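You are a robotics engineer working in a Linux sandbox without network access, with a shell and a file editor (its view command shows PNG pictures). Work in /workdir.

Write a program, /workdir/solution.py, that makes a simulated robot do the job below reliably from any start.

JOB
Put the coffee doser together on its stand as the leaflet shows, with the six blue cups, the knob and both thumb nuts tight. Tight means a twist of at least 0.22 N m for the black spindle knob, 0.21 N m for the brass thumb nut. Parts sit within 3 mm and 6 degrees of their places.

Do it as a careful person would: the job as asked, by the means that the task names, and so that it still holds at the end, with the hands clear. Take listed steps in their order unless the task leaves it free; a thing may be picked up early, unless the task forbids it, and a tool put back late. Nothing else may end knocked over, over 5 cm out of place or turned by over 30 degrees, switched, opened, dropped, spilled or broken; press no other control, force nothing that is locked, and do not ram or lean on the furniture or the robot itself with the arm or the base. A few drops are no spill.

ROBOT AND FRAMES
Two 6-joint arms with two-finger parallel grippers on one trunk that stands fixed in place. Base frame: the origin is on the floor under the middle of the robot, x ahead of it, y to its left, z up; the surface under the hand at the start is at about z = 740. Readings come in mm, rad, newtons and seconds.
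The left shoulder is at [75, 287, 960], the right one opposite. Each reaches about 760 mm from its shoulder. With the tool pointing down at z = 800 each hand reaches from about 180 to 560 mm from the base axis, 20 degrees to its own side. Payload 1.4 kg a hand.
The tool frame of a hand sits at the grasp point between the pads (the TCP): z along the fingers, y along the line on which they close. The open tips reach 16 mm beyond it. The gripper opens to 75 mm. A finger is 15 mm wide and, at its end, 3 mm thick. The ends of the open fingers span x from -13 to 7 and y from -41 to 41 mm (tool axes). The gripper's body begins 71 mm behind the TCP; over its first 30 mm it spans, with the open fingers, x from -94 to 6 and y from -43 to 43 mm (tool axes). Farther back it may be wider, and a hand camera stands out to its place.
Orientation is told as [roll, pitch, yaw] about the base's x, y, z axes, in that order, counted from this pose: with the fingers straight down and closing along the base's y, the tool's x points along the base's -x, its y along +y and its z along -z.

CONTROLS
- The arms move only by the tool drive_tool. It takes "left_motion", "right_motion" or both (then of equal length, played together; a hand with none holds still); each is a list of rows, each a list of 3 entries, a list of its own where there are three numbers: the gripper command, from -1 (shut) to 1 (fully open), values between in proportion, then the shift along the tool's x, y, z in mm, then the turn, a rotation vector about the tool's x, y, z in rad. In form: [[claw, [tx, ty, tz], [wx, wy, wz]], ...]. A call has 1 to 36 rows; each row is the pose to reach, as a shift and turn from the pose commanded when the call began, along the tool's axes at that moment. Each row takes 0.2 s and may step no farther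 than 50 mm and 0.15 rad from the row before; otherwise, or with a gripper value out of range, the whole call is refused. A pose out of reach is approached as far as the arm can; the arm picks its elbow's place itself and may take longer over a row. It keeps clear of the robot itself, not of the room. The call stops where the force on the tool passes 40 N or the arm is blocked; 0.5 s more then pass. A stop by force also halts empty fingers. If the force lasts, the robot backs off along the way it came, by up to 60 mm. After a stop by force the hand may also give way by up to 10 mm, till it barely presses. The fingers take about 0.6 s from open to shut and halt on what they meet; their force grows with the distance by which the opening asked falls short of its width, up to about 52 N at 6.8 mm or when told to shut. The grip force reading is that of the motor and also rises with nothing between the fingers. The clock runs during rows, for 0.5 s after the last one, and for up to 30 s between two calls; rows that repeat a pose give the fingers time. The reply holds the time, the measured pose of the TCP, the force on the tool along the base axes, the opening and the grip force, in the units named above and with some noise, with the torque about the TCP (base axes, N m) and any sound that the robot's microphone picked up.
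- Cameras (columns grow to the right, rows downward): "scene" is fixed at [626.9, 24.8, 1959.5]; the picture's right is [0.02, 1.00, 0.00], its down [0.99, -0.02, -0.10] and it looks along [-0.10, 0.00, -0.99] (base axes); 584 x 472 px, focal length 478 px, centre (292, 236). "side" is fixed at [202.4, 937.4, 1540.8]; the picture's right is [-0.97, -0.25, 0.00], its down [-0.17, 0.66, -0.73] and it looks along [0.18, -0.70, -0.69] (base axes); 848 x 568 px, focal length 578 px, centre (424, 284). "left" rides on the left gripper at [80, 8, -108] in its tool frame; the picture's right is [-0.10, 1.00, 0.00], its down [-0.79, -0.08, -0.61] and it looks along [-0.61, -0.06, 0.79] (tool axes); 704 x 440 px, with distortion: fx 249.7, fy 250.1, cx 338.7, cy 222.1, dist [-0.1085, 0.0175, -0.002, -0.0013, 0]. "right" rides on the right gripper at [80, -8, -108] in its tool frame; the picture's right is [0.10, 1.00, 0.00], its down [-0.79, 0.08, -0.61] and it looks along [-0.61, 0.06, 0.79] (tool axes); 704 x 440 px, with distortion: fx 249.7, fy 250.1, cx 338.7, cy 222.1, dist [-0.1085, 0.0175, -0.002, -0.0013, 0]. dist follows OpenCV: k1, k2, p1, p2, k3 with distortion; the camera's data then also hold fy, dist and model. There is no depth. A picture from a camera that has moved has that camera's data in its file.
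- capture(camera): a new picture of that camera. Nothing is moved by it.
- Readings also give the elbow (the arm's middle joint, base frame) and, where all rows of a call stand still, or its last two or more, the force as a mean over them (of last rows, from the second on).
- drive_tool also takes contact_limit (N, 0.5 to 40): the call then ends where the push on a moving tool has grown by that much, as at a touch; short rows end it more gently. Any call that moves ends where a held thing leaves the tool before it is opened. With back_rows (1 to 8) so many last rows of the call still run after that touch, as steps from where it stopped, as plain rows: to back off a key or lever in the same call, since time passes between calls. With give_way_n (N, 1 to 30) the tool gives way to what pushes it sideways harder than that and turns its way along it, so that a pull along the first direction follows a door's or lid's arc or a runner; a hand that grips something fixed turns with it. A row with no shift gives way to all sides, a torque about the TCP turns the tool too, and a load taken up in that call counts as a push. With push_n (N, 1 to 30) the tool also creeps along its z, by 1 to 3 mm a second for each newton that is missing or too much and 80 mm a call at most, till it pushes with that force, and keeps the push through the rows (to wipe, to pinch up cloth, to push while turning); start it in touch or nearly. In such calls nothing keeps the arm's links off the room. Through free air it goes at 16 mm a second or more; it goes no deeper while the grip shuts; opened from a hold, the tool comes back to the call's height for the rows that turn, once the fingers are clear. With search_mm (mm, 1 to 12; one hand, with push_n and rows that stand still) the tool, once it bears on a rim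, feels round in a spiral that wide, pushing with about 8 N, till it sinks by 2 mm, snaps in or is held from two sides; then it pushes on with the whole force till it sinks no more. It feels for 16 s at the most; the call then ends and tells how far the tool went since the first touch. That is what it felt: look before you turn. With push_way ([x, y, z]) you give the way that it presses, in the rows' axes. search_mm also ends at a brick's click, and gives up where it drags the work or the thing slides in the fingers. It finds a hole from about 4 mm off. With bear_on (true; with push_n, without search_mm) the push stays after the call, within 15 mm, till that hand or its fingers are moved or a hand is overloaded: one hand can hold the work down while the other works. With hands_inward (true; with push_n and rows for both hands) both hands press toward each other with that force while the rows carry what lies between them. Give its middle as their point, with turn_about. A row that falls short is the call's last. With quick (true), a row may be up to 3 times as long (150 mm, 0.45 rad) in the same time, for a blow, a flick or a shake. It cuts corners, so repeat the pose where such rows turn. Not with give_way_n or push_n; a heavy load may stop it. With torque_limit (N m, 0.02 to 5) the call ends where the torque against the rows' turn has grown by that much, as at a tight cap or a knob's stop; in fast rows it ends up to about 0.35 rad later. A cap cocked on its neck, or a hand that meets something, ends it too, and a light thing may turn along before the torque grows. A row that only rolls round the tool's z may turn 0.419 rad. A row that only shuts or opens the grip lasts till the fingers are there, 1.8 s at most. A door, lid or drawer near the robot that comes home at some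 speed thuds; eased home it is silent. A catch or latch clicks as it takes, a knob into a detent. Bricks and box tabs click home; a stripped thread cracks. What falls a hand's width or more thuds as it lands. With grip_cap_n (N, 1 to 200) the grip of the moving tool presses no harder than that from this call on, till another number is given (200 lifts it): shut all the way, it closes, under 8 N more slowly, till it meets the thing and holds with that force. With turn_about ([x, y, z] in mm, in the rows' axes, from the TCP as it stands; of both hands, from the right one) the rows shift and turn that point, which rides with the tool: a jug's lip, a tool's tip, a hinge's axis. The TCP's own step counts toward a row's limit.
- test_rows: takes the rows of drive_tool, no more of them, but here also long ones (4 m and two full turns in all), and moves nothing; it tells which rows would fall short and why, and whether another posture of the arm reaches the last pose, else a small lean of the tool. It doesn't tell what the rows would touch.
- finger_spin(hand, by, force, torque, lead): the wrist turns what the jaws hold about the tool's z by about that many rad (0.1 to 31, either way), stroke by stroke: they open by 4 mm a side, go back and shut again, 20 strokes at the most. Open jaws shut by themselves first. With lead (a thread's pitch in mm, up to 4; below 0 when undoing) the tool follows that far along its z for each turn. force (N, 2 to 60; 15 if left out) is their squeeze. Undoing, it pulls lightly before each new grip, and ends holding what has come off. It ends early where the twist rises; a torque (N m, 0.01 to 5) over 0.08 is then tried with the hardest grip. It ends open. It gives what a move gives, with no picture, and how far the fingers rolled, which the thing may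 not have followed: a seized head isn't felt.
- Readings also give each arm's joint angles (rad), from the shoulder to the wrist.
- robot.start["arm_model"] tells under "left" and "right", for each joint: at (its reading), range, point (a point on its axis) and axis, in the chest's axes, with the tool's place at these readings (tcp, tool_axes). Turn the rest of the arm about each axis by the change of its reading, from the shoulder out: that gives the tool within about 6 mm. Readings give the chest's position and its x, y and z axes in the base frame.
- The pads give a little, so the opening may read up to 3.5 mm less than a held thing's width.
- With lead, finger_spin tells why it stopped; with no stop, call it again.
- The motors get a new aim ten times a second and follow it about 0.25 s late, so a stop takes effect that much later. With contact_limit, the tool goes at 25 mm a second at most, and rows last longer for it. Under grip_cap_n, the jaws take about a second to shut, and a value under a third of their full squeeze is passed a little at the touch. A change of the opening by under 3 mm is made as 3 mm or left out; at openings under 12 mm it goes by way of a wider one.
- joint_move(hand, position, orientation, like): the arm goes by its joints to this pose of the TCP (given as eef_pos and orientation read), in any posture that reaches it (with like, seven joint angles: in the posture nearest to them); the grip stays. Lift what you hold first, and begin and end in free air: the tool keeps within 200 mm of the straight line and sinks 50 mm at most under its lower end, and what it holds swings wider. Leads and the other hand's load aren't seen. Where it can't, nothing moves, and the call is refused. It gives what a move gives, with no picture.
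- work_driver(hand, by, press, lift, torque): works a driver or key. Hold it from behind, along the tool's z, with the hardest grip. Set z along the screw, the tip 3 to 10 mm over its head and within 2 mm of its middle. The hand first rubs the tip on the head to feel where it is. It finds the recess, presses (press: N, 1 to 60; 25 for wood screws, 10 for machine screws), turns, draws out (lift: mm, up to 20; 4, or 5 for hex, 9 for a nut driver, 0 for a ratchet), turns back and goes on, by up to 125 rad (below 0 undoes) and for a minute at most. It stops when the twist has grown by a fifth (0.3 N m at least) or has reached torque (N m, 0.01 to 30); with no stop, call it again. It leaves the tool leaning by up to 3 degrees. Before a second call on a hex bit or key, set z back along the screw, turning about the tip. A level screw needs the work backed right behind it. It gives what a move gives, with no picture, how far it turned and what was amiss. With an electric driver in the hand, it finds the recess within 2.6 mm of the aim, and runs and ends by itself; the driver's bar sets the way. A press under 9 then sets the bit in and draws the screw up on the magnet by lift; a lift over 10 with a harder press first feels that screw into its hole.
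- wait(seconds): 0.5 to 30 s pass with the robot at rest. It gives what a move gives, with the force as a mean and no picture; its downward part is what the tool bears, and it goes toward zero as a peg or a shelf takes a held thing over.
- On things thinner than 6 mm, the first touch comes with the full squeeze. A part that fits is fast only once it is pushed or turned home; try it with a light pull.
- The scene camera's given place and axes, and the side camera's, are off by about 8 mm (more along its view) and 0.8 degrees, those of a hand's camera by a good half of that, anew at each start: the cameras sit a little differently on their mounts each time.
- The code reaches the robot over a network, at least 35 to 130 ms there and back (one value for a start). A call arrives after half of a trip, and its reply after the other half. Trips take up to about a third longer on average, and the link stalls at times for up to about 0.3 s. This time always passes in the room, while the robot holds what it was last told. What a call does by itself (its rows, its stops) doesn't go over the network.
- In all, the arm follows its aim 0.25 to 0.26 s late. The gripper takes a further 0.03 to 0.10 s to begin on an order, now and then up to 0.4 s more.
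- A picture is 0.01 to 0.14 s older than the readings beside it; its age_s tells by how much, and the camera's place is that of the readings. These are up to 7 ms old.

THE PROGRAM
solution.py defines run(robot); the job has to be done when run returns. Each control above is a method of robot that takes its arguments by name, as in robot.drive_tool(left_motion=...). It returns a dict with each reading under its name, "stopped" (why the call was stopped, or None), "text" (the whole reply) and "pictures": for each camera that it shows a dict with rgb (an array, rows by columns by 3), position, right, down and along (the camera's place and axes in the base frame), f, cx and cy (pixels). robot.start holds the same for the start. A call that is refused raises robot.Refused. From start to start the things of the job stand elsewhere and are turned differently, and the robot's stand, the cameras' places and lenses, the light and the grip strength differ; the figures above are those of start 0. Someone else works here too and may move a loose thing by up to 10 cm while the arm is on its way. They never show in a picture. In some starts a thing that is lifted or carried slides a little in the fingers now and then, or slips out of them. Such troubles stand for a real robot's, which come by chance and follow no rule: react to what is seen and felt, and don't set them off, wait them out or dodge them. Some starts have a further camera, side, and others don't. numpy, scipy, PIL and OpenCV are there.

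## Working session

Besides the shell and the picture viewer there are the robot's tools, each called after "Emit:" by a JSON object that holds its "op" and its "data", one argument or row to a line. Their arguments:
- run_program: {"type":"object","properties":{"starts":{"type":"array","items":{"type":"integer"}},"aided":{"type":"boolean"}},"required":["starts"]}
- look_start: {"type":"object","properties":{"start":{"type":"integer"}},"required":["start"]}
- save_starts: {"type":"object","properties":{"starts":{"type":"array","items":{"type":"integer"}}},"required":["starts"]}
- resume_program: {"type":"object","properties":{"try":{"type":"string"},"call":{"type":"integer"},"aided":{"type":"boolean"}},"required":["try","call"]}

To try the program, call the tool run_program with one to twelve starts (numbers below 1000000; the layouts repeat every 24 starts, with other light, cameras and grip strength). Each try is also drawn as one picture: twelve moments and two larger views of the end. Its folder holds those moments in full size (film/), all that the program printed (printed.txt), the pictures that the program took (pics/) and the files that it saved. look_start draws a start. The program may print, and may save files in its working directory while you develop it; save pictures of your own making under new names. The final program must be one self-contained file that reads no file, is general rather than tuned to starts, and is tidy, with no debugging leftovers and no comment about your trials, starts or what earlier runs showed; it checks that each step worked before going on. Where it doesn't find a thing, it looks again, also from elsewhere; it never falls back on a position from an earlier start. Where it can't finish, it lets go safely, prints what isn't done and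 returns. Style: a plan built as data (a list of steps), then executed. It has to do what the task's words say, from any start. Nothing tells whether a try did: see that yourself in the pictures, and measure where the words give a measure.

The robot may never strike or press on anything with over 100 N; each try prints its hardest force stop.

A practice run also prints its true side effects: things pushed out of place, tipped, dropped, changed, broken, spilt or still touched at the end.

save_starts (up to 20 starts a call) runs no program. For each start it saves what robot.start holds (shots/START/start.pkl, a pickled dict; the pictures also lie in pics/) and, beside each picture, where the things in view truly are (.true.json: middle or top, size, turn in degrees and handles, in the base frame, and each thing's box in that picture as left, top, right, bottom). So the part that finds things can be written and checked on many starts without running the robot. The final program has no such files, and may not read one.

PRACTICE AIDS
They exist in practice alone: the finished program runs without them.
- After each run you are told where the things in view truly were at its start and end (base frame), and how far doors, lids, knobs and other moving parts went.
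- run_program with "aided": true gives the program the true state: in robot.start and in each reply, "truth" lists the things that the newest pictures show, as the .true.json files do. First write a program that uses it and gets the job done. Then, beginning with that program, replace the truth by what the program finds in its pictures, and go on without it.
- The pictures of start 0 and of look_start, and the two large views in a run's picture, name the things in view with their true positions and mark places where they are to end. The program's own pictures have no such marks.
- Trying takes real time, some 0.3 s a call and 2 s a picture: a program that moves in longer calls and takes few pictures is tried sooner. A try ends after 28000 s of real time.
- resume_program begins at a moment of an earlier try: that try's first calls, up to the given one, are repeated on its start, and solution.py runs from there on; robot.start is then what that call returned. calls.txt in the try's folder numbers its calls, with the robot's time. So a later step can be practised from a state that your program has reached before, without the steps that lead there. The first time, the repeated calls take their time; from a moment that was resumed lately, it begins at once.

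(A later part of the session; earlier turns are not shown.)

```bash
cd /workdir; sed -n 1580,2090p solution.py
```

```text
# ---------------------------------------------------------------- taking and placing

# A way to deliver a part: the poses that it has to take, how much higher it has to get, and what that way costs.
End = namedtuple('End', 'arm poses rise cost')
SLANTS = (4, 8, 12, 16, 20)
NO_PUSH = np.zeros(6)
STOP_COST = 3.0


def raised(T, height):
    return shift(z=height) @ T


def part_pose(arm):
    return arm.pose() @ inv(arm.hold)


def misfit(arm, goal):
    return between(goal, part_pose(arm))


def over(thing, hold, height):
    """The tool's pose with the fingertips so high over the part's top, or so far out of the hopper's mouth."""
    way = thing.pose[:3, 2] if thing.name == 'hopper' else UP
    return shift(*way * (thing.high - GRIPS[thing.name].tip + height)) @ thing.pose @ hold


def confirm(bench, view, thing):
    """Makes sure that the part and its neighbours stand where they are thought to."""
    for other in bench.things:
        near = norm(other.middle() - thing.middle()) < 70 + other.reach + thing.reach
        needed = FAIR if other is thing else FAINT
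        if other.state == 'loose' and near and bench.seek_near(view, other) < needed and bench.denials(other) < 2:
            bench.deny(other)
            raise Trouble(f'the {other.name} is not where it was')


def reach_for(bench, thing, arm, hold):
    """Brings the open fingers round the part."""
    grip, before = GRIPS[thing.name], thing.pose
    arm.opening = min(grip.width + grip.room + 16, OPEN)
    travel(bench, arm, within_reach(arm, over(thing, hold, 30)))
    confirm(bench, bench.look(arm), thing)
    thing.turn_like(before)
    above = within_reach(arm, over(thing, hold, 4), TAUT)
    path = [*arm.line(above, 12), *arm.line(raised(thing.pose @ hold, 1.5), 7, above)]
    arm.drive(path, grip.width + grip.room + 4)
    bench.look(arm, {thing: spread(1, 1, 0, 0, 0, 0.02)} if thing.state == 'loose' else None)
    thing.turn_like(before)
    arm.settle(thing.pose @ hold, apply(inv(hold), [(0, 0, grip.tip)])[0], 1.0, 3)


def take_hold(bench, thing, arm, hold):
    grip = GRIPS[thing.name]
    reach_for(bench, thing, arm, hold)
    arm.set_fingers(0.0)
    if abs(arm.gap - grip.width + 1) > 5:
        if thing.state == 'loose':
            bench.deny(thing)
        raise Trouble(f'the fingers have missed the {thing.name}')
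    thing.state, arm.held, arm.hold, arm.least_gap = 'held', thing, inv(thing.pose) @ arm.pose(), arm.gap - 6
    bench.look(arm)
    arm.load = grip.mass


def pick(bench, grasp):
    thing, arm = grasp.thing, grasp.arm
    take_hold(bench, thing, arm, grasp.hold)
    thing.source = thing.pose
    arm.drive(way_up(arm, 45, bench.things))


def bring(bench, arm, goal, mouth):
    """Carries the held part to just above the level, `mouth` mm over its goal, where it first meets something."""
    travel(bench, arm, within_reach(arm, raised(goal, mouth + 18) @ arm.hold, 0.55))
    bench.look(arm)
    arm.drive(arm.line(raised(goal, mouth + 4) @ arm.hold, 5))
    bench.look(arm)


def wiggle(arm, part, radius, twist, force, rows=20):
    """Presses the held part down while it circles round this pose and turns to and fro."""
    u = np.arange(1, rows + 1) / rows
    a, size = 2 * np.pi * u * rows / 8, np.minimum(1.3 * u + 0.2, 1) * (u < 0.95)
    poses = shift(radius * size * np.cos(a), radius * size * np.sin(a)) @ part @ turn(2, twist * size * np.sin(0.7 * a))
    arm.drive(arm.joints_for(poses @ arm.hold), wrench=[0, 0, -force, 0, 0, 0])


def lower(bench, arm, goal, mouth, twist, within):
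    """Lowers the held part into its place.  Where it hangs, it is wiggled, or lifted and set down a little aside."""
    facing = turn(2, yaw_of(arm.pose() @ DOWN))[:2, :2]
    aside, stuck, miss = np.zeros(2), 0, misfit(arm, goal)
    lowest = miss[2]
    while stuck < 18:
        level = max(miss[2] - (7 if miss[2] > mouth - 3 else 9), -3)
        target = shift(*aside) @ goal @ turn(2, twist * np.sin(2.1 * stuck) * min(stuck / 4, 1))
        arm.drive(arm.line(raised(target, level) @ arm.hold, 3, raised(target, miss[2]) @ arm.hold), wrench=NO_PUSH)
        short = misfit(arm, goal)[2] > max(level + 4, within)
        if short:
            bench.look(arm)
        miss = misfit(arm, goal)
        if miss[2] < within:
            return
        engaged = miss[2] < mouth - 3
        if miss[2] < lowest - 2.5:
            lowest = miss[2]
            if engaged:
                aside = np.clip(0.6 * miss[:2], -2, 2) if short else aside / 2
            continue
        stuck += 1
        if stuck % 3 == 2:
            wiggle(arm, raised(goal, miss[2] - 1), 2.0 + 0.15 * stuck, twist, 1.5)
            miss, height = misfit(arm, goal), miss[2]
            if miss[2] < height - 2:
                continue
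        spiral = np.sqrt(stuck - 1) * facing @ [1.2 * np.cos(2.4 * stuck), 0.7 * np.sin(2.4 * stuck)]
        aside = 0.4 * spiral if engaged else spiral - np.clip(0.4 * (miss[:2] - aside), -1.2, 1.2)
        arm.drive(arm.line(shift(*aside, miss[2] + 3) @ goal @ arm.hold, 3), wrench=NO_PUSH)
        miss = misfit(arm, goal)
    arm.drive(arm.line(raised(goal, mouth + 15) @ arm.hold, 5), wrench=NO_PUSH)
    raise Trouble(f'the {arm.held.name} does not go in')


def let_go(arm, state):
    """Opens the fingers and draws them off the part."""
    thing, hold, grip = arm.held, arm.hold, GRIPS[arm.held.name]
    arm.load = 0.0
    arm.drive([arm.q], rest=0)
    thing.pose, thing.state, arm.held = part_pose(arm), state, None
    arm.set_fingers(grip.width + grip.room + 2)
    arm.drive(arm.line(within_reach(arm, over(thing, hold, 25), TAUT), 10))


def set_down(bench, arm, place):
    thing = arm.held
    bring(bench, arm, place, 4)
    arm.drive(arm.line(raised(place, -2.5) @ arm.hold, 2.5), wrench=NO_PUSH)
    let_go(arm, 'loose')
    thing.pose = upright(*origin(thing.pose)[:2], TABLE, yaw_of(thing.pose))
    bench.look(arm)


def ends_at(bench, step, goal):
    """The ways to deliver a part.  The bridge may also be let go tipped toward the robot, just caught on its rods."""
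    ends = [End(arm, [goal], step.mouth + 8, 0) for arm in bench.arms]
    for slant, arm in product(SLANTS if step.part == 'bridge' else (), bench.arms):
        ends.append(End(arm, [raised(goal, step.mouth - 8) @ turn(0, -slant * DEG)], 16, slant / 2.5))
    return ends


def move_aside(bench, part, ghosts=()):
    """Puts the part somewhere else on the table, if a hand can."""
    stand_back(bench)
    stop = best_stopover(bench, part, pick_costs(bench, part, bench.things), away=160, ghosts=ghosts)
    if stop.cost < np.inf:
        pick(bench, stop)
        set_down(bench, stop.arm, stop.goal)


def free_up(bench, part, ghosts=()):
    """Rakes the part nearer if it is out of reach, or moves a neighbour if that makes it much easier to get at."""
    if least(pick_costs(bench, part, [thing for thing in bench.things if thing.state != 'loose'])) == np.inf:
        return rake(bench, part)
    limit = least(pick_costs(bench, part, bench.things)) - 2 * STOP_COST
    for other in bench.others(part) if limit > 0 else ():
        if other.state == 'loose' and other.name in GRIPS and norm(other.middle() - part.middle()) < 200 + other.size:
            if least(pick_costs(bench, part, bench.others(other))) < limit:
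                return move_aside(bench, other, ghosts)


def loose_parts(bench, name):
    if bench.gone(bench.overview()) or not bench.all(name, 'loose'):
        hunt(bench)
    if not bench.all(name, 'loose'):
        raise Trouble(f'the {name} is nowhere to be seen')
    return bench.all(name, 'loose')


def end_costs(name, end, things):
    """What each hold costs for this way of delivering such a part."""
    costs = np.where(hold_costs(end.arm, name) < np.inf, end.cost, np.inf)
    for pose in end.poses:
        costs = costs + place_costs(end.arm, name, pose, things, end.rise, costs < np.inf) / len(end.poses)
    return costs


def fetch(bench, name, ends):
    """Picks up such a part in a hold that serves one of the ends, after a stop on the table if that is better."""
    for stops_left in (2, 1, 0):
        at_start = {part: pick_costs(bench, part, bench.things) for part in loose_parts(bench, name)}
        part, grasps, at_goal = min(at_start, key=lambda part: least(at_start[part])), [], {}
        if stops_left and least(at_start[part]) == np.inf:
            free_up(bench, part)
            continue
        things = bench.others(part) if len(at_start) == 1 else bench.things
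        for end in ends:
            arm, goal, costs = end.arm, end.poses[0], end_costs(name, end, things)
            grasps += [best_grasp(part, arm, at_start[part][arm], costs, goal, like_turns(name)) for part in at_start]
            costs = (turned_costs(costs) + like_turns(name)[:, None, None, None]).min(0) + hold_costs(arm, name)
            at_goal[arm] = np.minimum(costs, at_goal.get(arm, np.inf))
        grasp = min(grasps, key=cost_of)
        if stops_left and least(at_start[part]) + least(at_goal) + STOP_COST + 2 < grasp.cost:
            stand_back(bench)
            stop = best_stopover(bench, part, at_start[part], at_goal)
            if stop.cost + STOP_COST < grasp.cost:
                pick(bench, stop)
                set_down(bench, stop.arm, stop.goal)
                continue
        if grasp.cost == np.inf:
            raise Trouble(f'no hand can take the {name} to its place')
        pick(bench, grasp)
        return grasp


def sits_right(bench, arm, thing, goal, step):
    """Measures where the part that was let go has come to rest, and tells whether that is its place."""
    thing.pose = goal
    view = bench.look(arm, {thing: spread(0.7, 0.7, 1.5, 0.01, 0.01, 0.02)})
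    bench.search_for(view, thing, goal, spread(1.5, 1.5, 4 + step.mouth / 4, 0.04, 0.04, 0.02))
    miss = between(goal, thing.pose)
    return norm(miss[:2]) < 2.5 and miss[2] < step.within + 1.5 and tilt_of(thing.pose) < 4 * DEG


def put_on(bench, step):
    """Puts a part on the stand, and takes hold of it again if it doesn't come to sit right."""
    goal = bench.one('stand').pose @ step.place
    grasp = fetch(bench, step.part, ends_at(bench, step, goal))
    arm, thing, level = grasp.arm, grasp.thing, tilt_of(grasp.goal) < DEG
    mouth = step.mouth if level else 8
    bring(bench, arm, grasp.goal, mouth)
    for again in range(3):
        if again:
            take_hold(bench, thing, arm, grasp.hold)
        lower(bench, arm, grasp.goal, mouth, step.twist * DEG, step.within if level else 3.5)
        let_go(arm, 'placed')
        if sits_right(bench, arm, thing, grasp.goal if level else goal @ turn(2, yaw_of(inv(goal) @ grasp.goal)), step):
            return
    raise Trouble(f'the {thing.name} does not sit right')


# ---------------------------------------------------------------- raking

RAKE_STROKE = 52.0
RAKE_RUN_UP = 10.0      # the part of a stroke before the hopper meets the part


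def haven(bench, arm, part):
    """The spot, a straight slide away, where the arm can best take the part; None if there is none."""
    start, things, own, havens = origin(part.pose)[:2], bench.others(part), hold_costs(arm, part.name), []
    for pose, _ in free_spots(bench, part, start + grid(-175, 175, -175, 175, 25)):
        move = origin(pose)[:2] - start
        slide = shift(*np.outer(move, np.linspace(0, 1, 20))) @ part.pose
        if min(thing.distance(apply(slide, skin(part.name))).min() for thing in things) > 0:
            costs = own + place_costs(arm, part.name, slide[-1], things, 25, own < np.inf)
            havens.append((costs.min() + norm(move) / 40, part.middle() + np.r_[move, 0]))
    cost, spot = min(havens, key=lambda haven: haven[0], default=(np.inf, None))
    return spot if cost < np.inf else None


def neck_of(hopper):
    """The point with which the hopper pushes."""
    return apply(hopper, [13 * UP])[0]


def rake_strokes(bench, arm, part, spot):
    """The ways in which the tilted hopper can push the part a stroke toward the spot without meeting anything else."""
    things = [thing for thing in bench.others(part) if thing.name != 'hopper']
    outward, ends = np.arctan2(*(part.middle() - shoulder(arm.side))[1::-1]), []
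    for veer, swing, tilt in product((0, -20, 20), (-45, -22, 0, 22, 45), (22, 33)):
        way = apply(turn(2, veer * DEG), [unit(spot - part.middle())])[0]
        hopper = turn(2, outward + swing * DEG) @ turn(1, -tilt * DEG)
        x, y, _ = part.middle() - way * (part.size + 18 + RAKE_RUN_UP) - neck_of(hopper)
        hopper = shift(x, y, TABLE + 5 - apply(hopper, skin('hopper'))[:, 2].min()) @ hopper
        poses = shift(*np.outer(way, np.linspace(0, RAKE_STROKE, 4))) @ hopper
        gap = min(thing.distance(apply(poses, skin('hopper'))).min() - BERTH.get(thing.name, 0) for thing in things)
        if gap > 3:
            ends.append(End(arm, poses, part.high, abs(veer) / 10 + 4 * np.exp(-gap / 3)))
    if not ends:
        raise Trouble(f'the hopper does not get behind the {part.name}')
    return ends


def push(bench, arm, part, start):
    """Lowers the held hopper to `start` and pushes the part a stroke ahead of it."""
    bring(bench, arm, start, part.high)
    confirm(bench, bench.look(arm), part)
    arm.drive(arm.line(start @ arm.hold, 4))
    bench.look(arm)
    arm.settle(start @ arm.hold, neck_of(inv(arm.hold)), 1.0, 3)
    way = unit((part.middle() - neck_of(part_pose(arm))) * [1, 1, 0])
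    end, back = (shift(*way * length) @ start @ arm.hold for length in (RAKE_STROKE, RAKE_STROKE - 5))
    arm.drive(arm.line(end, 4))
    arm.drive([*arm.line(back, 4), *arm.line(raised(back, part.high), 6, back)])
    part.pose = shift(*way * (RAKE_STROKE - RAKE_RUN_UP)) @ part.pose
    arm.drive(way_up(arm, 45, bench.things))


def rake(bench, part):
    """Slides a part that no hand can take to where one can.  The hopper serves to lengthen the fingers."""
    if part.name == 'hopper' or not bench.all('hopper', 'loose'):
        return
    stand_back(bench)
    arm = min(bench.arms, key=lambda arm: norm(shoulder(arm.side) - part.middle()))
    spot = haven(bench, arm, part)
    for _ in range(6):
        if spot is None or norm(spot - part.middle()) < RAKE_STROKE / 3:
            return
        push(bench, arm, part, fetch(bench, 'hopper', rake_strokes(bench, arm, part, spot)).goal)
        stand_back(bench)
        put_aside(bench, arm)
        stand_back(bench)
        found = search_near(bench.overview(), part, bench.others(part))
        if not found or found[0][0] < FAIR:
            raise Trouble(f'the {part.name} has not gone where it was pushed')
        part.pose = found[0][1].pose


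# ---------------------------------------------------------------- screwing

PITCH = {'knob': 1.5, 'nut': 1.25}
TWIST = 0.40        # N m as read: what is aimed at, since the joints' friction shows in the readings
TIGHT = 0.30        # N m as read: what has to be reached at least


def best_stroke(bench, thing, seat):
    """The arm, the hold and the first and last yaw for long and easy strokes."""
    strokes = []
    for arm in bench.arms:
        costs = (hold_costs(arm, thing.name) + place_costs(arm, thing.name, seat, bench.others(thing), 15))[:, 0]
        for steps in range(2, 14):
            runs = np.array([np.roll(costs, k, -1) for k in range(steps + 1)])
            total = (runs.max(0) + runs.mean(0)) / 2 + 60 / steps
            lean, first = np.unravel_index(total.argmin(), total.shape)
            hold = holds_of(thing.name)[lean, 0, 0]
            strokes.append((total.min(), arm, hold, YAWS[first], YAWS[first] - steps * YAWS[1]))
    cost, *stroke = min(strokes, key=lambda stroke: stroke[0])
    if cost == np.inf:
        raise Trouble(f'no hand can turn the {thing.name}')
    return stroke


class Screwing:
    """Turns a knob or nut down stroke by stroke, about its own axis, with the hand leaning as its reach needs."""

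    def __init__(self, bench, thing, seat):
        self.bench, self.thing, self.seat, self.grip = bench, thing, seat, GRIPS[thing.name]
        self.arm, self.hold, self.first, self.last = best_stroke(bench, thing, seat)
        self.height = max(between(seat, thing.pose)[2], 0)

    def tool(self, yaw, height):
        return self.seat @ upright(0, 0, height, yaw) @ self.hold

    def yaw(self):
        middle = (self.first + self.last) / 2
        return middle + wrap(yaw_of(inv(self.seat) @ self.arm.pose() @ inv(self.hold)) - middle)

    def swing(self, start, end, step, drop=0.0):
        """The path of readings from one yaw to another, at about `step` rad a row."""
        u = eased(int(abs(end - start) / step) + 2)
        return self.arm.joints_for(self.tool(start + (end - start) * u, self.height - drop * u))

    def measure(self):
        self.thing.pose = raised(self.seat, self.height)
        self.bench.look(self.arm, {self.thing: spread(0.3, 0.3, 1.0, 0.005, 0.005, 0)})
        self.height = max(between(self.seat, self.thing.pose)[2], 0)

    def turn_down(self):
        """One stroke.  Tells whether it met resistance."""
        lead = PITCH[self.thing.name] / (2 * np.pi)
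        path = self.swing(self.first, self.last, 0.06 if self.height < 1.3 else 0.1, lead * (self.first - self.last))
        try:
            self.arm.drive(path, 0.0, [0, 0, -1, 0, 0, 0], rest=0, torque_limit=0.2)
            met = False
        except Trouble:
            met = True
        if self.arm.gap < self.grip.width - 7:
            raise Trouble(f'the fingers have missed the {self.thing.name}')
        self.height = max(self.height - lead * (self.first - self.yaw()), 0)
        return met

    def go_back(self):
        self.arm.drive(self.swing(self.yaw(), self.first, 0.1), self.grip.width + self.grip.room + 2, rest=1)

    def tighten(self):
        """Turns on in small steps.  Gives the twist that both the reading and the wrist's give have shown twice."""
        arm, twists = self.arm, [0.0]
        arm.set_fingers(0.0)
        for yaw in np.arange(self.first, self.last, -2.5 * DEG)[1:25]:
            arm.drive(arm.joints_for(self.tool(yaw, self.height)[None]), wrench=NO_PUSH, rest=3)
            wound = STIFFNESS[5] * (abs(arm.aim - arm.q - arm.bias)[5] - 2 * FRICTION[5])
            twists = sorted(twists + [min(arm.reply[arm.hand + '_moment'][2], wound)])
            if twists[-2] > TWIST or (len(twists) > 9 and twists[-1] < 0.15):
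                break
        arm.drive([arm.q], wrench=NO_PUSH, rest=0)
        return twists[-2]

    def run(self):
        self.thing.pose = raised(self.seat, self.height)
        reach_for(self.bench, self.thing, self.arm, turn(2, self.first) @ self.hold)
        for count in range(1, int(12 * 2 * np.pi / (self.first - self.last))):
            met = self.turn_down()
            self.go_back()
            if met or count % 4 == 0:
                self.measure()
            if met and self.tighten() > TIGHT:
                break
            if met:
                self.go_back()
        else:
            raise Trouble(f'the {self.thing.name} does not get tight')
        self.arm.set_fingers(self.grip.width + self.grip.room + 2)
        self.measure()
        self.arm.drive(way_up(self.arm, 45, self.bench.things))
        self.arm.anchor()
        if self.height > 2.5:
            raise Trouble(f'the {self.thing.name} is stuck above its seat')


def screw_down(bench, step):
    seat = bench.one('stand').pose @ step.place
    thing = min(bench.all(step.part, 'placed'), key=lambda thing: norm(thing.middle() - origin(seat)))
    Screwing(bench, thing, seat).run()


# ---------------------------------------------------------------- the plan

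def make_room(bench, _):
    """Moves those parts aside that would be hard to get at once the doser has grown."""
    ghosts = [Thing(step.part, bench.one('stand').pose @ step.place) for step in PLAN if step.action is put_on]
    order = [ghost.name for ghost in ghosts]

    def cost_in_turn(part):
        before = ghosts[:order.index(part.name) + order.count(part.name) - 1]
        left = [thing for thing in bench.things if thing.name not in order[:len(before) + 1]]
        return least(pick_costs(bench, part, before + left))

    for part in [thing for thing in bench.things if thing.name in order]:
        if cost_in_turn(part) > STOP_COST + 2:
            free_up(bench, part, ghosts)
            if cost_in_turn(part) > least(pick_costs(bench, part, bench.things)) + STOP_COST:
                move_aside(bench, part, ghosts)


# place: where the part is to end, in the stand's frame.  mouth: how far over that it first meets something.
# twist: by how many degrees it is turned to and fro where it hangs.  within: how near its place it has to get.
Step = namedtuple('Step', 'action part place mouth twist within', defaults=(0, 0, 1.2))
PLAN = [
    Step(make_room, 'parts', None),
    Step(put_on, 'plate', upright(0, 0, 45), 84, 2),
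    Step(put_on, 'rotor', upright(0, 0, 55), 74, 4),
    *[Step(put_on, 'cup', upright(*pocket, 55), 8) for pocket in POCKETS[[0, 1, 5, 2, 4, 3]]],
    Step(put_on, 'disc', upright(0, 0, 91), 38, 4),
    *[Step(put_on, 'spacer', upright(*post, 58), 70) for post in POSTS],
    Step(put_on, 'knob', upright(0, 0, 121), 8, 0, 4),
    Step(screw_down, 'knob', upright(0, 0, 115)),
    Step(put_on, 'bridge', upright(52, 0, 103, 90 * DEG), 25, 0.5),
    *[step for post in POSTS for step in (Step(put_on, 'nut', upright(*post, 121), 7, 0, 3),
                                          Step(screw_down, 'nut', upright(*post, 115)))],
    Step(put_on, 'hopper', upright(52, 0, 102), 13, 0, 2),
    Step(put_on, 'lid', upright(52, 0, 179), 7, 0, 2),
]


def recover(bench):
    """Gets both hands empty and out of the way."""
    for arm in bench.arms:
        if arm.held and not arm.grips():
            bench.things.remove(arm.held)
            arm.held, arm.load = None, 0.0
        if arm.opening == 0 and not arm.held:
            arm.set_fingers(min(arm.gap + 12, OPEN))
        if arm.pose()[2, 3] < TABLE + 230:
            arm.drive(way_up(arm, 90 if arm.held else 45, bench.things))
        arm.anchor()
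        if arm.held:
            put_aside(bench, arm)
    stand_back(bench)


def put_aside(bench, arm):
    """Sets the held part down on a free spot, or else where it came from."""
    thing = arm.held
    thing.pose = part_pose(arm)
    hold = between(holds_of(thing.name), arm.hold)
    distance = norm(hold[..., :3]) + 100 * norm(hold[..., 3:])
    stop = best_stopover(bench, thing, {arm: np.where(distance == distance.min(), 0, np.inf)})
    set_down(bench, arm, stop.goal if stop.cost < np.inf else thing.source)


def attempt(bench, action, *arguments):
    """Tries an action a few times and tells whether it has worked."""
    for count in range(6):
        try:
            if count:
                recover(bench)
                hunt(bench)
            action(bench, *arguments)
            return True
        except (Trouble, ValueError) as trouble:
            print('Trouble:', trouble)
    return False


def run(robot):
    bench, steps = Bench(robot), list(PLAN)
    if attempt(bench, prepare):
        while steps and attempt(bench, steps[0].action, steps[0]):
            steps.pop(0)
    attempt(bench, recover)
    for step in steps:
        print('Not done:', step.action.__name__.replace('_', ' '), 'the', step.part)
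```

Emit:
{"op": "run_program", "data": {
  "starts": [600,601,602,603,604,605,606,607,608,609,610,611]
}}

```text
start 600: the program ran to its end; ended at 1866 s after 658 calls; force stops 0; side effects: none; picture: runs/047_start600/film.png
truly, at the start (base frame, mm): white wear plate middle [558.0, 400.0, 751.0], turned -70.0 degrees; cup rotor middle [357.0, 356.0, 758.0], turned -76.0 degrees; blue dosing cup middle [296.0, 146.0, 762.0], turned -45.0 degrees; blue dosing cup middle [548.0, -260.0, 762.0], turned 94.0 degrees; blue dosing cup middle [447.0, -153.0, 762.0], turned 161.0 degrees; blue dosing cup middle [349.0, -3.0, 762.0], turned -54.0 degrees; blue dosing cup middle [411.0, -82.0, 762.0], turned 4.0 degrees; blue dosing cup middle [439.0, -346.0, 762.0], turned 157.0 degrees; gold top disc middle [513.0, 546.0, 752.0], turned -85.0 degrees; black spacer middle [360.0, 155.0, 762.0], turned 34.0 degrees; black spacer middle [275.0, 75.0, 762.0], turned -4.0 degrees; hopper bridge middle [502.0, -20.0, 746.0], turned 3.0 degrees; clear hopper middle [660.0, -123.0, 782.0], turned -93.0 degrees; hopper lid middle [725.0, -262.0, 755.0], turned -141.0 degrees; black spindle knob middle [667.0, 170.0, 751.0], turned -48.0 degrees; brass thumb nut middle [279.0, -23.0, 747.0], turned 128.0 degrees
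truly, at the end (base frame, mm): white wear plate middle [518.0, 155.0, 796.0], turned -90.0 degrees; cup rotor middle [518.0, 155.0, 813.0], turned -90.0 degrees; blue dosing cup middle [544.0, 110.0, 817.0], turned -35.0 degrees; blue dosing cup middle [492.0, 110.0, 817.0], turned 123.0 degrees; blue dosing cup middle [492.0, 200.0, 817.0], turned -159.0 degrees; blue dosing cup middle [570.0, 155.0, 817.0], turned -24.0 degrees; blue dosing cup middle [544.0, 200.0, 817.0], turned 24.0 degrees; blue dosing cup middle [466.0, 155.0, 817.0], turned -153.0 degrees; gold top disc middle [518.0, 155.0, 843.0], turned -151.0 degrees; black spacer middle [570.0, 252.0, 821.0], turned 44.0 degrees; black spacer middle [570.0, 58.0, 821.0], turned 36.0 degrees; hopper bridge middle [570.0, 155.0, 849.0], turned -90.0 degrees; clear hopper middle [570.0, 156.0, 883.0], turned -11.0 degrees; hopper lid middle [571.0, 156.0, 934.0], turned -101.0 degrees; black spindle knob middle [518.0, 155.0, 866.0], turned -35.0 degrees; brass thumb nut middle [570.0, 58.0, 862.0], turned 143.0 degrees

start 601: the program ran to its end; ended at 1910 s after 705 calls; force stops 0; side effects: none; picture: runs/047_start601/film.png
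truly, at the start (base frame, mm): white wear plate middle [556.0, 313.0, 751.0], turned 179.0 degrees; cup rotor middle [347.0, 288.0, 758.0], turned -96.0 degrees; blue dosing cup middle [397.0, 2.0, 762.0], turned 63.0 degrees; blue dosing cup middle [324.0, -308.0, 762.0], turned 24.0 degrees; blue dosing cup middle [657.0, -194.0, 762.0], turned 146.0 degrees; blue dosing cup middle [401.0, -387.0, 762.0], turned -119.0 degrees; blue dosing cup middle [681.0, -74.0, 762.0], turned 116.0 degrees; blue dosing cup middle [357.0, -137.0, 762.0], turned 98.0 degrees; gold top disc middle [436.0, 502.0, 752.0], turned -99.0 degrees; black spacer middle [302.0, -106.0, 762.0], turned 38.0 degrees; black spacer middle [297.0, 95.0, 762.0], turned -161.0 degrees; hopper bridge middle [503.0, -78.0, 746.0], turned 0.0 degrees; clear hopper middle [640.0, 24.0, 782.0], turned -66.0 degrees; hopper lid middle [498.0, -305.0, 755.0], turned -136.0 degrees; black spindle knob middle [332.0, 44.0, 751.0], turned 2.0 degrees; brass thumb nut middle [313.0, -48.0, 747.0], turned 58.0 degrees
truly, at the end (base frame, mm): white wear plate middle [518.0, 105.0, 796.0], turned -91.0 degrees; cup rotor middle [518.0, 105.0, 813.0], turned -90.0 degrees; blue dosing cup middle [570.0, 105.0, 817.0], turned 93.0 degrees; blue dosing cup middle [492.0, 150.0, 817.0], turned 74.0 degrees; blue dosing cup middle [466.0, 105.0, 817.0], turned 159.0 degrees; blue dosing cup middle [544.0, 60.0, 817.0], turned -69.0 degrees; blue dosing cup middle [492.0, 60.0, 817.0], turned 135.0 degrees; blue dosing cup middle [544.0, 150.0, 817.0], turned 128.0 degrees; gold top disc middle [518.0, 105.0, 843.0], turned -150.0 degrees; black spacer middle [570.0, 202.0, 821.0], turned 79.0 degrees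; black spacer middle [570.0, 8.0, 821.0], turned 168.0 degrees; hopper bridge middle [571.0, 105.0, 849.0], turned -90.0 degrees; clear hopper middle [570.0, 106.0, 883.0], turned -49.0 degrees; hopper lid middle [571.0, 106.0, 934.0], turned -96.0 degrees; black spindle knob middle [518.0, 105.0, 866.0], turned -2.0 degrees; brass thumb nut middle [570.0, 202.0, 862.0], turned 65.0 degrees
Trouble: the cup is not where it was

start 602: the program ran to its end; ended at 1896 s after 705 calls; force stops 0; side effects: none; picture: runs/047_start602/film.png
truly, at the start (base frame, mm): white wear plate middle [560.0, 357.0, 751.0], turned -74.0 degrees; cup rotor middle [334.0, 317.0, 758.0], turned -94.0 degrees; blue dosing cup middle [310.0, -180.0, 762.0], turned 89.0 degrees; blue dosing cup middle [484.0, -210.0, 762.0], turned -177.0 degrees; blue dosing cup middle [365.0, -158.0, 762.0], turned 86.0 degrees; blue dosing cup middle [366.0, -409.0, 762.0], turned 178.0 degrees; blue dosing cup middle [425.0, -320.0, 762.0], turned -5.0 degrees; blue dosing cup middle [479.0, -274.0, 762.0], turned 110.0 degrees; gold top disc middle [466.0, 502.0, 752.0], turned -104.0 degrees; black spacer middle [331.0, 52.0, 762.0], turned 61.0 degrees; black spacer middle [671.0, 89.0, 762.0], turned 21.0 degrees; hopper bridge middle [486.0, -77.0, 746.0], turned 2.0 degrees; clear hopper middle [703.0, -199.0, 782.0], turned -116.0 degrees; hopper lid middle [624.0, -345.0, 755.0], turned 134.0 degrees; black spindle knob middle [372.0, 180.0, 751.0], turned 169.0 degrees; brass thumb nut middle [328.0, -67.0, 747.0], turned 15.0 degrees
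truly, at the end (base frame, mm): white wear plate middle [518.0, 105.0, 796.0], turned -90.0 degrees; cup rotor middle [518.0, 105.0, 813.0], turned -150.0 degrees; blue dosing cup middle [569.0, 105.0, 817.0], turned 140.0 degrees; blue dosing cup middle [544.0, 60.0, 817.0], turned -146.0 degrees; blue dosing cup middle [544.0, 150.0, 817.0], turned 116.0 degrees; blue dosing cup middle [465.0, 105.0, 817.0], turned -121.0 degrees; blue dosing cup middle [492.0, 150.0, 817.0], turned 26.0 degrees; blue dosing cup middle [492.0, 60.0, 817.0], turned 149.0 degrees; gold top disc middle [518.0, 105.0, 843.0], turned -150.0 degrees; black spacer middle [570.0, 202.0, 821.0], turned 82.0 degrees; black spacer middle [570.0, 8.0, 821.0], turned 70.0 degrees; hopper bridge middle [570.0, 105.0, 849.0], turned -90.0 degrees; clear hopper middle [571.0, 105.0, 883.0], turned -93.0 degrees; hopper lid middle [571.0, 106.0, 934.0], turned 175.0 degrees; black spindle knob middle [518.0, 105.0, 866.0], turned 145.0 degrees; brass thumb nut middle [570.0, 202.0, 862.0], turned 25.0 degrees

start 603: the program ran to its end; ended at 1827 s after 644 calls; force stops 0; side effects: none; picture: runs/047_start603/film.png
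truly, at the start (base frame, mm): white wear plate middle [508.0, 406.0, 751.0], turned -71.0 degrees; cup rotor middle [316.0, 348.0, 758.0], turned -84.0 degrees; blue dosing cup middle [419.0, -168.0, 762.0], turned -123.0 degrees; blue dosing cup middle [316.0, -20.0, 762.0], turned -56.0 degrees; blue dosing cup middle [425.0, -363.0, 762.0], turned -116.0 degrees; blue dosing cup middle [305.0, -365.0, 762.0], turned 106.0 degrees; blue dosing cup middle [253.0, -36.0, 762.0], turned -161.0 degrees; blue dosing cup middle [297.0, 105.0, 762.0], turned -128.0 degrees; gold top disc middle [411.0, 529.0, 752.0], turned -93.0 degrees; black spacer middle [309.0, 43.0, 762.0], turned 1.0 degrees; black spacer middle [305.0, -280.0, 762.0], turned -139.0 degrees; hopper bridge middle [472.0, -36.0, 746.0], turned 1.0 degrees; clear hopper middle [615.0, -204.0, 782.0], turned 59.0 degrees; hopper lid middle [523.0, -367.0, 755.0], turned 91.0 degrees; black spindle knob middle [340.0, 186.0, 751.0], turned -154.0 degrees; brass thumb nut middle [256.0, 198.0, 747.0], turned -43.0 degrees
truly, at the end (base frame, mm): white wear plate middle [468.0, 155.0, 796.0], turned -90.0 degrees; cup rotor middle [468.0, 155.0, 813.0], turned -150.0 degrees; blue dosing cup middle [441.0, 200.0, 817.0], turned -94.0 degrees; blue dosing cup middle [520.0, 155.0, 817.0], turned 3.0 degrees; blue dosing cup middle [442.0, 110.0, 817.0], turned -65.0 degrees; blue dosing cup middle [416.0, 154.0, 817.0], turned -164.0 degrees; blue dosing cup middle [494.0, 110.0, 817.0], turned -121.0 degrees; blue dosing cup middle [494.0, 200.0, 817.0], turned -110.0 degrees; gold top disc middle [468.0, 155.0, 843.0], turned -150.0 degrees; black spacer middle [520.0, 252.0, 821.0], turned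 31.0 degrees; black spacer middle [520.0, 58.0, 821.0], turned -111.0 degrees; hopper bridge middle [521.0, 155.0, 849.0], turned -90.0 degrees; clear hopper middle [520.0, 156.0, 883.0], turned 108.0 degrees; hopper lid middle [521.0, 156.0, 934.0], turned 140.0 degrees; black spindle knob middle [468.0, 155.0, 866.0], turned 176.0 degrees; brass thumb nut middle [520.0, 58.0, 862.0], turned -115.0 degrees
Trouble: the cup is not where it was

start 604: the program ran to its end; ended at 1917 s after 657 calls; force stops 0; side effects: none; picture: runs/047_start604/film.png
truly, at the start (base frame, mm): white wear plate middle [592.0, 466.0, 751.0], turned -76.0 degrees; cup rotor middle [372.0, 413.0, 758.0], turned -82.0 degrees; blue dosing cup middle [597.0, -180.0, 762.0], turned -64.0 degrees; blue dosing cup middle [331.0, -164.0, 762.0], turned -91.0 degrees; blue dosing cup middle [295.0, 47.0, 762.0], turned -93.0 degrees; blue dosing cup middle [336.0, -28.0, 762.0], turned 170.0 degrees; blue dosing cup middle [355.0, 48.0, 762.0], turned 118.0 degrees; blue dosing cup middle [421.0, -275.0, 762.0], turned 2.0 degrees; gold top disc middle [440.0, 588.0, 752.0], turned -89.0 degrees; black spacer middle [407.0, 73.0, 762.0], turned 171.0 degrees; black spacer middle [348.0, 147.0, 762.0], turned -109.0 degrees; hopper bridge middle [503.0, 22.0, 746.0], turned 0.0 degrees; clear hopper middle [578.0, -85.0, 788.0], turned -90.0 degrees; hopper lid middle [582.0, -264.0, 755.0], turned -1.0 degrees; black spindle knob middle [660.0, 305.0, 751.0], turned -75.0 degrees; brass thumb nut middle [297.0, 180.0, 747.0], turned -139.0 degrees
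truly, at the end (base frame, mm): white wear plate middle [518.0, 206.0, 796.0], turned -90.0 degrees; cup rotor middle [518.0, 205.0, 813.0], turned -90.0 degrees; blue dosing cup middle [492.0, 161.0, 817.0], turned -39.0 degrees; blue dosing cup middle [492.0, 250.0, 817.0], turned -41.0 degrees; blue dosing cup middle [544.0, 250.0, 817.0], turned -72.0 degrees; blue dosing cup middle [544.0, 161.0, 817.0], turned -179.0 degrees; blue dosing cup middle [570.0, 206.0, 817.0], turned 138.0 degrees; blue dosing cup middle [466.0, 205.0, 817.0], turned 41.0 degrees; gold top disc middle [518.0, 206.0, 843.0], turned -150.0 degrees; black spacer middle [570.0, 108.0, 821.0], turned 162.0 degrees; black spacer middle [570.0, 303.0, 821.0], turned -88.0 degrees; hopper bridge middle [570.0, 205.0, 849.0], turned -90.0 degrees; clear hopper middle [571.0, 205.0, 883.0], turned -46.0 degrees; hopper lid middle [571.0, 205.0, 934.0], turned 89.0 degrees; black spindle knob middle [518.0, 205.0, 866.0], turned -101.0 degrees; brass thumb nut middle [570.0, 108.0, 862.0], turned -147.0 degrees

start 605: the program ran to its end; ended at 2057 s after 766 calls; force stops 0; side effects: none; picture: runs/047_start605/film.png
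truly, at the start (base frame, mm): white wear plate middle [558.0, 250.0, 751.0], turned -70.0 degrees; cup rotor middle [380.0, 218.0, 758.0], turned -85.0 degrees; blue dosing cup middle [410.0, -472.0, 762.0], turned -53.0 degrees; blue dosing cup middle [346.0, -254.0, 762.0], turned 154.0 degrees; blue dosing cup middle [511.0, -434.0, 762.0], turned 96.0 degrees; blue dosing cup middle [379.0, -49.0, 762.0], turned -144.0 degrees; blue dosing cup middle [301.0, -335.0, 762.0], turned 146.0 degrees; blue dosing cup middle [627.0, -392.0, 762.0], turned 162.0 degrees; gold top disc middle [481.0, 416.0, 752.0], turned -94.0 degrees; black spacer middle [651.0, 14.0, 762.0], turned 114.0 degrees; black spacer middle [409.0, -311.0, 762.0], turned 32.0 degrees; hopper bridge middle [508.0, -184.0, 746.0], turned 2.0 degrees; clear hopper middle [578.0, -285.0, 788.0], turned -90.0 degrees; hopper lid middle [674.0, -489.0, 755.0], turned 137.0 degrees; black spindle knob middle [302.0, -110.0, 751.0], turned -173.0 degrees; brass thumb nut middle [296.0, 6.0, 747.0], turned -65.0 degrees
truly, at the end (base frame, mm): white wear plate middle [518.0, 5.0, 796.0], turned -90.0 degrees; cup rotor middle [518.0, 5.0, 813.0], turned -90.0 degrees; blue dosing cup middle [544.0, -40.0, 817.0], turned 17.0 degrees; blue dosing cup middle [492.0, -40.0, 817.0], turned 174.0 degrees; blue dosing cup middle [570.0, 5.0, 817.0], turned 126.0 degrees; blue dosing cup middle [544.0, 50.0, 817.0], turned -133.0 degrees; blue dosing cup middle [466.0, 5.0, 817.0], turned -129.0 degrees; blue dosing cup middle [492.0, 50.0, 817.0], turned -159.0 degrees; gold top disc middle [518.0, 5.0, 843.0], turned -150.0 degrees; black spacer middle [570.0, 102.0, 821.0], turned 113.0 degrees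; black spacer middle [570.0, -92.0, 821.0], turned 63.0 degrees; hopper bridge middle [570.0, 5.0, 849.0], turned 90.0 degrees; clear hopper middle [570.0, 5.0, 883.0], turned -73.0 degrees; hopper lid middle [571.0, 5.0, 934.0], turned -173.0 degrees; black spindle knob middle [518.0, 5.0, 866.0], turned -169.0 degrees; brass thumb nut middle [570.0, 102.0, 862.0], turned -58.0 degrees

start 606: the program ran to its end; ended at 1879 s after 651 calls; force stops 0; side effects: none; picture: runs/047_start606/film.png
truly, at the start (base frame, mm): white wear plate middle [508.0, 250.0, 751.0], turned -70.0 degrees; cup rotor middle [323.0, 220.0, 758.0], turned -78.0 degrees; blue dosing cup middle [248.0, -284.0, 762.0], turned -138.0 degrees; blue dosing cup middle [368.0, -328.0, 762.0], turned -65.0 degrees; blue dosing cup middle [387.0, -388.0, 762.0], turned 32.0 degrees; blue dosing cup middle [287.0, -174.0, 762.0], turned 21.0 degrees; blue dosing cup middle [344.0, -250.0, 762.0], turned 135.0 degrees; blue dosing cup middle [474.0, -383.0, 762.0], turned -86.0 degrees; gold top disc middle [476.0, 405.0, 752.0], turned -89.0 degrees; black spacer middle [312.0, -40.0, 762.0], turned -171.0 degrees; black spacer middle [597.0, -89.0, 762.0], turned -97.0 degrees; hopper bridge middle [453.0, -178.0, 746.0], turned 0.0 degrees; clear hopper middle [670.0, -280.0, 782.0], turned -66.0 degrees; hopper lid middle [637.0, -424.0, 755.0], turned -17.0 degrees; black spindle knob middle [260.0, -67.0, 751.0], turned 81.0 degrees; brass thumb nut middle [254.0, 30.0, 747.0], turned -177.0 degrees
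truly, at the end (base frame, mm): white wear plate middle [468.0, 5.0, 796.0], turned -89.0 degrees; cup rotor middle [468.0, 5.0, 813.0], turned -90.0 degrees; blue dosing cup middle [416.0, 5.0, 817.0], turned -77.0 degrees; blue dosing cup middle [494.0, -40.0, 817.0], turned -25.0 degrees; blue dosing cup middle [442.0, 50.0, 817.0], turned 71.0 degrees; blue dosing cup middle [520.0, 5.0, 817.0], turned 56.0 degrees; blue dosing cup middle [442.0, -40.0, 817.0], turned 146.0 degrees; blue dosing cup middle [494.0, 50.0, 817.0], turned -35.0 degrees; gold top disc middle [468.0, 5.0, 843.0], turned -150.0 degrees; black spacer middle [520.0, 102.0, 821.0], turned -151.0 degrees; black spacer middle [520.0, -92.0, 821.0], turned -75.0 degrees; hopper bridge middle [520.0, 5.0, 849.0], turned 90.0 degrees; clear hopper middle [521.0, 5.0, 883.0], turned -26.0 degrees; hopper lid middle [521.0, 5.0, 934.0], turned 23.0 degrees; black spindle knob middle [468.0, 5.0, 866.0], turned 122.0 degrees; brass thumb nut middle [520.0, 102.0, 862.0], turned -131.0 degrees
Trouble: the cup is not where it was

start 607: the program ran to its end; ended at 1955 s after 658 calls; force stops 0; side effects: none; picture: runs/047_start607/film.png
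truly, at the start (base frame, mm): white wear plate middle [554.0, 439.0, 751.0], turned -45.0 degrees; cup rotor middle [323.0, 370.0, 758.0], turned -78.0 degrees; blue dosing cup middle [260.0, 142.0, 762.0], turned -33.0 degrees; blue dosing cup middle [347.0, -252.0, 762.0], turned -129.0 degrees; blue dosing cup middle [315.0, -95.0, 762.0], turned -139.0 degrees; blue dosing cup middle [390.0, -190.0, 762.0], turned 84.0 degrees; blue dosing cup middle [230.0, -39.0, 762.0], turned 127.0 degrees; blue dosing cup middle [284.0, -247.0, 762.0], turned -33.0 degrees; gold top disc middle [418.0, 558.0, 752.0], turned -96.0 degrees; black spacer middle [243.0, -96.0, 762.0], turned -172.0 degrees; black spacer middle [387.0, -90.0, 762.0], turned 137.0 degrees; hopper bridge middle [441.0, -29.0, 746.0], turned 0.0 degrees; clear hopper middle [635.0, -226.0, 782.0], turned -17.0 degrees; hopper lid middle [500.0, -296.0, 755.0], turned -94.0 degrees; black spindle knob middle [254.0, 47.0, 751.0], turned 131.0 degrees; brass thumb nut middle [335.0, 122.0, 747.0], turned -112.0 degrees
truly, at the end (base frame, mm): white wear plate middle [468.0, 155.0, 796.0], turned -90.0 degrees; cup rotor middle [468.0, 155.0, 813.0], turned -150.0 degrees; blue dosing cup middle [494.0, 110.0, 817.0], turned 17.0 degrees; blue dosing cup middle [442.0, 110.0, 817.0], turned -120.0 degrees; blue dosing cup middle [520.0, 155.0, 817.0], turned -89.0 degrees; blue dosing cup middle [494.0, 200.0, 817.0], turned 109.0 degrees; blue dosing cup middle [416.0, 155.0, 817.0], turned -114.0 degrees; blue dosing cup middle [441.0, 200.0, 817.0], turned 18.0 degrees; gold top disc middle [468.0, 155.0, 843.0], turned -150.0 degrees; black spacer middle [520.0, 58.0, 821.0], turned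 -52.0 degrees; black spacer middle [520.0, 252.0, 821.0], turned 177.0 degrees; hopper bridge middle [520.0, 155.0, 849.0], turned -90.0 degrees; clear hopper middle [520.0, 154.0, 883.0], turned 54.0 degrees; hopper lid middle [520.0, 154.0, 934.0], turned -43.0 degrees; black spindle knob middle [468.0, 155.0, 866.0], turned 180.0 degrees; brass thumb nut middle [520.0, 58.0, 862.0], turned -134.0 degrees

start 608: the program ran to its end; ended at 1861 s after 652 calls; force stops 0; side effects: none; picture: runs/047_start608/film.png
truly, at the start (base frame, mm): white wear plate middle [508.0, 300.0, 751.0], turned -70.0 degrees; cup rotor middle [329.0, 261.0, 758.0], turned -92.0 degrees; blue dosing cup middle [432.0, -265.0, 762.0], turned 103.0 degrees; blue dosing cup middle [673.0, -310.0, 762.0], turned -114.0 degrees; blue dosing cup middle [614.0, -43.0, 762.0], turned 87.0 degrees; blue dosing cup middle [287.0, -53.0, 762.0], turned 16.0 degrees; blue dosing cup middle [487.0, -266.0, 762.0], turned -18.0 degrees; blue dosing cup middle [241.0, -311.0, 762.0], turned -165.0 degrees; gold top disc middle [432.0, 440.0, 752.0], turned -85.0 degrees; black spacer middle [250.0, 31.0, 762.0], turned 141.0 degrees; black spacer middle [389.0, -316.0, 762.0], turned 59.0 degrees; hopper bridge middle [453.0, -128.0, 746.0], turned 0.0 degrees; clear hopper middle [580.0, -226.0, 782.0], turned 153.0 degrees; hopper lid middle [360.0, -456.0, 755.0], turned -55.0 degrees; black spindle knob middle [290.0, -192.0, 751.0], turned 129.0 degrees; brass thumb nut middle [227.0, 104.0, 747.0], turned 151.0 degrees
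truly, at the end (base frame, mm): white wear plate middle [468.0, 55.0, 796.0], turned -90.0 degrees; cup rotor middle [468.0, 55.0, 813.0], turned -90.0 degrees; blue dosing cup middle [494.0, 10.0, 817.0], turned 133.0 degrees; blue dosing cup middle [442.0, 10.0, 817.0], turned -83.0 degrees; blue dosing cup middle [416.0, 55.0, 817.0], turned 106.0 degrees; blue dosing cup middle [520.0, 55.0, 817.0], turned 66.0 degrees; blue dosing cup middle [442.0, 100.0, 817.0], turned -9.0 degrees; blue dosing cup middle [494.0, 100.0, 817.0], turned -114.0 degrees; gold top disc middle [468.0, 55.0, 843.0], turned -150.0 degrees; black spacer middle [520.0, 152.0, 821.0], turned -169.0 degrees; black spacer middle [520.0, -42.0, 821.0], turned 89.0 degrees; hopper bridge middle [520.0, 55.0, 849.0], turned -90.0 degrees; clear hopper middle [520.0, 55.0, 883.0], turned -168.0 degrees; hopper lid middle [520.0, 56.0, 934.0], turned 15.0 degrees; black spindle knob middle [468.0, 55.0, 866.0], turned 159.0 degrees; brass thumb nut middle [520.0, -42.0, 862.0], turned 59.0 degrees

start 609: the program ran to its end; ended at 2079 s after 921 calls; force stops 0; side effects: none; picture: runs/047_start609/film.png
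truly, at the start (base frame, mm): white wear plate middle [508.0, 350.0, 751.0], turned -70.0 degrees; cup rotor middle [274.0, 209.0, 758.0], turned 164.0 degrees; blue dosing cup middle [288.0, 37.0, 762.0], turned 71.0 degrees; blue dosing cup middle [493.0, -286.0, 762.0], turned 3.0 degrees; blue dosing cup middle [336.0, -122.0, 762.0], turned 52.0 degrees; blue dosing cup middle [609.0, 1.0, 762.0], turned 2.0 degrees; blue dosing cup middle [622.0, -217.0, 762.0], turned 141.0 degrees; blue dosing cup middle [372.0, -247.0, 762.0], turned 36.0 degrees; gold top disc middle [504.0, 506.0, 752.0], turned -92.0 degrees; black spacer middle [332.0, -25.0, 762.0], turned -140.0 degrees; black spacer middle [295.0, -311.0, 762.0], turned -35.0 degrees; hopper bridge middle [531.0, -81.0, 746.0], turned -176.0 degrees; clear hopper middle [528.0, -185.0, 788.0], turned -90.0 degrees; hopper lid middle [361.0, -405.0, 755.0], turned 16.0 degrees; black spindle knob middle [253.0, -41.0, 751.0], turned -178.0 degrees; brass thumb nut middle [634.0, 191.0, 747.0], turned 91.0 degrees
truly, at the end (base frame, mm): white wear plate middle [468.0, 105.0, 796.0], turned -90.0 degrees; cup rotor middle [468.0, 105.0, 813.0], turned -149.0 degrees; blue dosing cup middle [520.0, 105.0, 817.0], turned 122.0 degrees; blue dosing cup middle [494.0, 60.0, 817.0], turned 44.0 degrees; blue dosing cup middle [494.0, 150.0, 817.0], turned 73.0 degrees; blue dosing cup middle [442.0, 59.0, 817.0], turned 1.0 degrees; blue dosing cup middle [416.0, 105.0, 817.0], turned 174.0 degrees; blue dosing cup middle [442.0, 150.0, 817.0], turned 76.0 degrees; gold top disc middle [468.0, 105.0, 843.0], turned -150.0 degrees; black spacer middle [520.0, 202.0, 821.0], turned -109.0 degrees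; black spacer middle [520.0, 8.0, 821.0], turned -54.0 degrees; hopper bridge middle [521.0, 105.0, 849.0], turned 90.0 degrees; clear hopper middle [528.0, -185.0, 788.0], turned -90.0 degrees; hopper lid middle [361.0, -405.0, 755.0], turned 16.0 degrees; black spindle knob middle [468.0, 105.0, 866.0], turned -152.0 degrees; brass thumb nut middle [382.0, 504.0, 747.0], turned 134.0 degrees
Trouble: the left arm was stopped: stopped in row 10 (left hand): the held thing left the tool; the commanded pose is now the measured one
Trouble: the nut does not sit right
Trouble: the nut does not go in
Trouble: the nut does not go in
Trouble: the nut does not go in
Trouble: the nut does not go in
Trouble: the nut does not go in
Not done: put on the nut
Not done: screw down the nut
Not done: put on the nut
Not done: screw down the nut
Not done: put on the hopper
Not done: put on the lid

start 610: the program ran to its end; ended at 5340 s after 1218 calls; force stops 0; side effects: none; picture: runs/047_start610/film.png
truly, at the start (base frame, mm): white wear plate middle [578.0, 257.0, 751.0], turned -77.0 degrees; cup rotor middle [373.0, 220.0, 758.0], turned -78.0 degrees; blue dosing cup middle [465.0, -458.0, 762.0], turned -150.0 degrees; blue dosing cup middle [366.0, -211.0, 762.0], turned -1.0 degrees; blue dosing cup middle [387.0, -25.0, 762.0], turned 138.0 degrees; blue dosing cup middle [297.0, -418.0, 762.0], turned -18.0 degrees; blue dosing cup middle [374.0, -422.0, 762.0], turned -27.0 degrees; blue dosing cup middle [292.0, -84.0, 762.0], turned -16.0 degrees; gold top disc middle [515.0, 399.0, 752.0], turned -87.0 degrees; black spacer middle [331.0, -28.0, 762.0], turned -19.0 degrees; black spacer middle [380.0, -87.0, 762.0], turned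 -112.0 degrees; hopper bridge middle [529.0, -178.0, 746.0], turned -6.0 degrees; clear hopper middle [458.0, -334.0, 782.0], turned 95.0 degrees; hopper lid middle [672.0, -411.0, 755.0], turned 162.0 degrees; black spindle knob middle [392.0, 65.0, 751.0], turned 32.0 degrees; brass thumb nut middle [324.0, 81.0, 747.0], turned 110.0 degrees
truly, at the end (base frame, mm): white wear plate middle [518.0, 5.0, 796.0], turned -89.0 degrees; cup rotor middle [518.0, 5.0, 813.0], turned -90.0 degrees; blue dosing cup middle [544.0, -40.0, 817.0], turned -100.0 degrees; blue dosing cup middle [492.0, -40.0, 817.0], turned 8.0 degrees; blue dosing cup middle [544.0, 50.0, 817.0], turned 127.0 degrees; blue dosing cup middle [466.0, 5.0, 817.0], turned 69.0 degrees; blue dosing cup middle [492.0, 50.0, 817.0], turned 16.0 degrees; blue dosing cup middle [570.0, 5.0, 817.0], turned 33.0 degrees; gold top disc middle [518.0, 5.0, 843.0], turned -150.0 degrees; black spacer middle [570.0, 102.0, 821.0], turned -1.0 degrees; black spacer middle [570.0, -92.0, 821.0], turned -113.0 degrees; hopper bridge middle [570.0, 5.0, 849.0], turned 90.0 degrees; clear hopper middle [458.0, -334.0, 782.0], turned 95.0 degrees; hopper lid middle [672.0, -411.0, 755.0], turned 162.0 degrees; black spindle knob middle [518.0, 5.0, 866.0], turned -5.0 degrees; brass thumb nut middle [570.0, -92.0, 863.0], turned 84.0 degrees
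Trouble: the right arm was stopped: stopped in row 7 (right hand): the held thing left the tool; the commanded pose is now the measured one
Trouble: the nut does not get tight
Trouble: the nut does not get tight
Trouble: the nut does not get tight
Trouble: the nut does not get tight
Trouble: the nut does not get tight
Trouble: the nut does not get tight
Not done: screw down the nut
Not done: put on the hopper
Not done: put on the lid

start 611: the program ran to its end; ended at 1936 s after 673 calls; force stops 0; side effects: none; picture: runs/047_start611/film.png
truly, at the start (base frame, mm): white wear plate middle [508.0, 300.0, 751.0], turned -70.0 degrees; cup rotor middle [325.0, 259.0, 758.0], turned -81.0 degrees; blue dosing cup middle [411.0, -275.0, 762.0], turned 36.0 degrees; blue dosing cup middle [349.0, -344.0, 762.0], turned -67.0 degrees; blue dosing cup middle [479.0, -323.0, 762.0], turned 39.0 degrees; blue dosing cup middle [373.0, -426.0, 762.0], turned -41.0 degrees; blue dosing cup middle [288.0, -308.0, 762.0], turned 90.0 degrees; blue dosing cup middle [264.0, -83.0, 762.0], turned 47.0 degrees; gold top disc middle [435.0, 443.0, 752.0], turned -89.0 degrees; black spacer middle [348.0, -3.0, 762.0], turned -128.0 degrees; black spacer middle [327.0, -106.0, 762.0], turned 10.0 degrees; hopper bridge middle [519.0, -130.0, 746.0], turned 5.0 degrees; clear hopper middle [580.0, -244.0, 782.0], turned -179.0 degrees; hopper lid middle [633.0, -411.0, 755.0], turned 75.0 degrees; black spindle knob middle [322.0, -194.0, 751.0], turned 176.0 degrees; brass thumb nut middle [305.0, 117.0, 747.0], turned -140.0 degrees
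truly, at the end (base frame, mm): white wear plate middle [468.0, 55.0, 796.0], turned -89.0 degrees; cup rotor middle [468.0, 55.0, 813.0], turned -90.0 degrees; blue dosing cup middle [442.0, 100.0, 817.0], turned 66.0 degrees; blue dosing cup middle [442.0, 10.0, 817.0], turned -27.0 degrees; blue dosing cup middle [494.0, 100.0, 817.0], turned 89.0 degrees; blue dosing cup middle [494.0, 10.0, 817.0], turned 20.0 degrees; blue dosing cup middle [416.0, 55.0, 817.0], turned -180.0 degrees; blue dosing cup middle [519.0, 55.0, 817.0], turned 107.0 degrees; gold top disc middle [468.0, 55.0, 843.0], turned -150.0 degrees; black spacer middle [520.0, -42.0, 821.0], turned -147.0 degrees; black spacer middle [520.0, 152.0, 821.0], turned 53.0 degrees; hopper bridge middle [520.0, 55.0, 849.0], turned 90.0 degrees; clear hopper middle [521.0, 55.0, 883.0], turned -151.0 degrees; hopper lid middle [521.0, 55.0, 934.0], turned 126.0 degrees; black spindle knob middle [468.0, 55.0, 866.0], turned -176.0 degrees; brass thumb nut middle [520.0, 152.0, 862.0], turned -141.0 degrees
```

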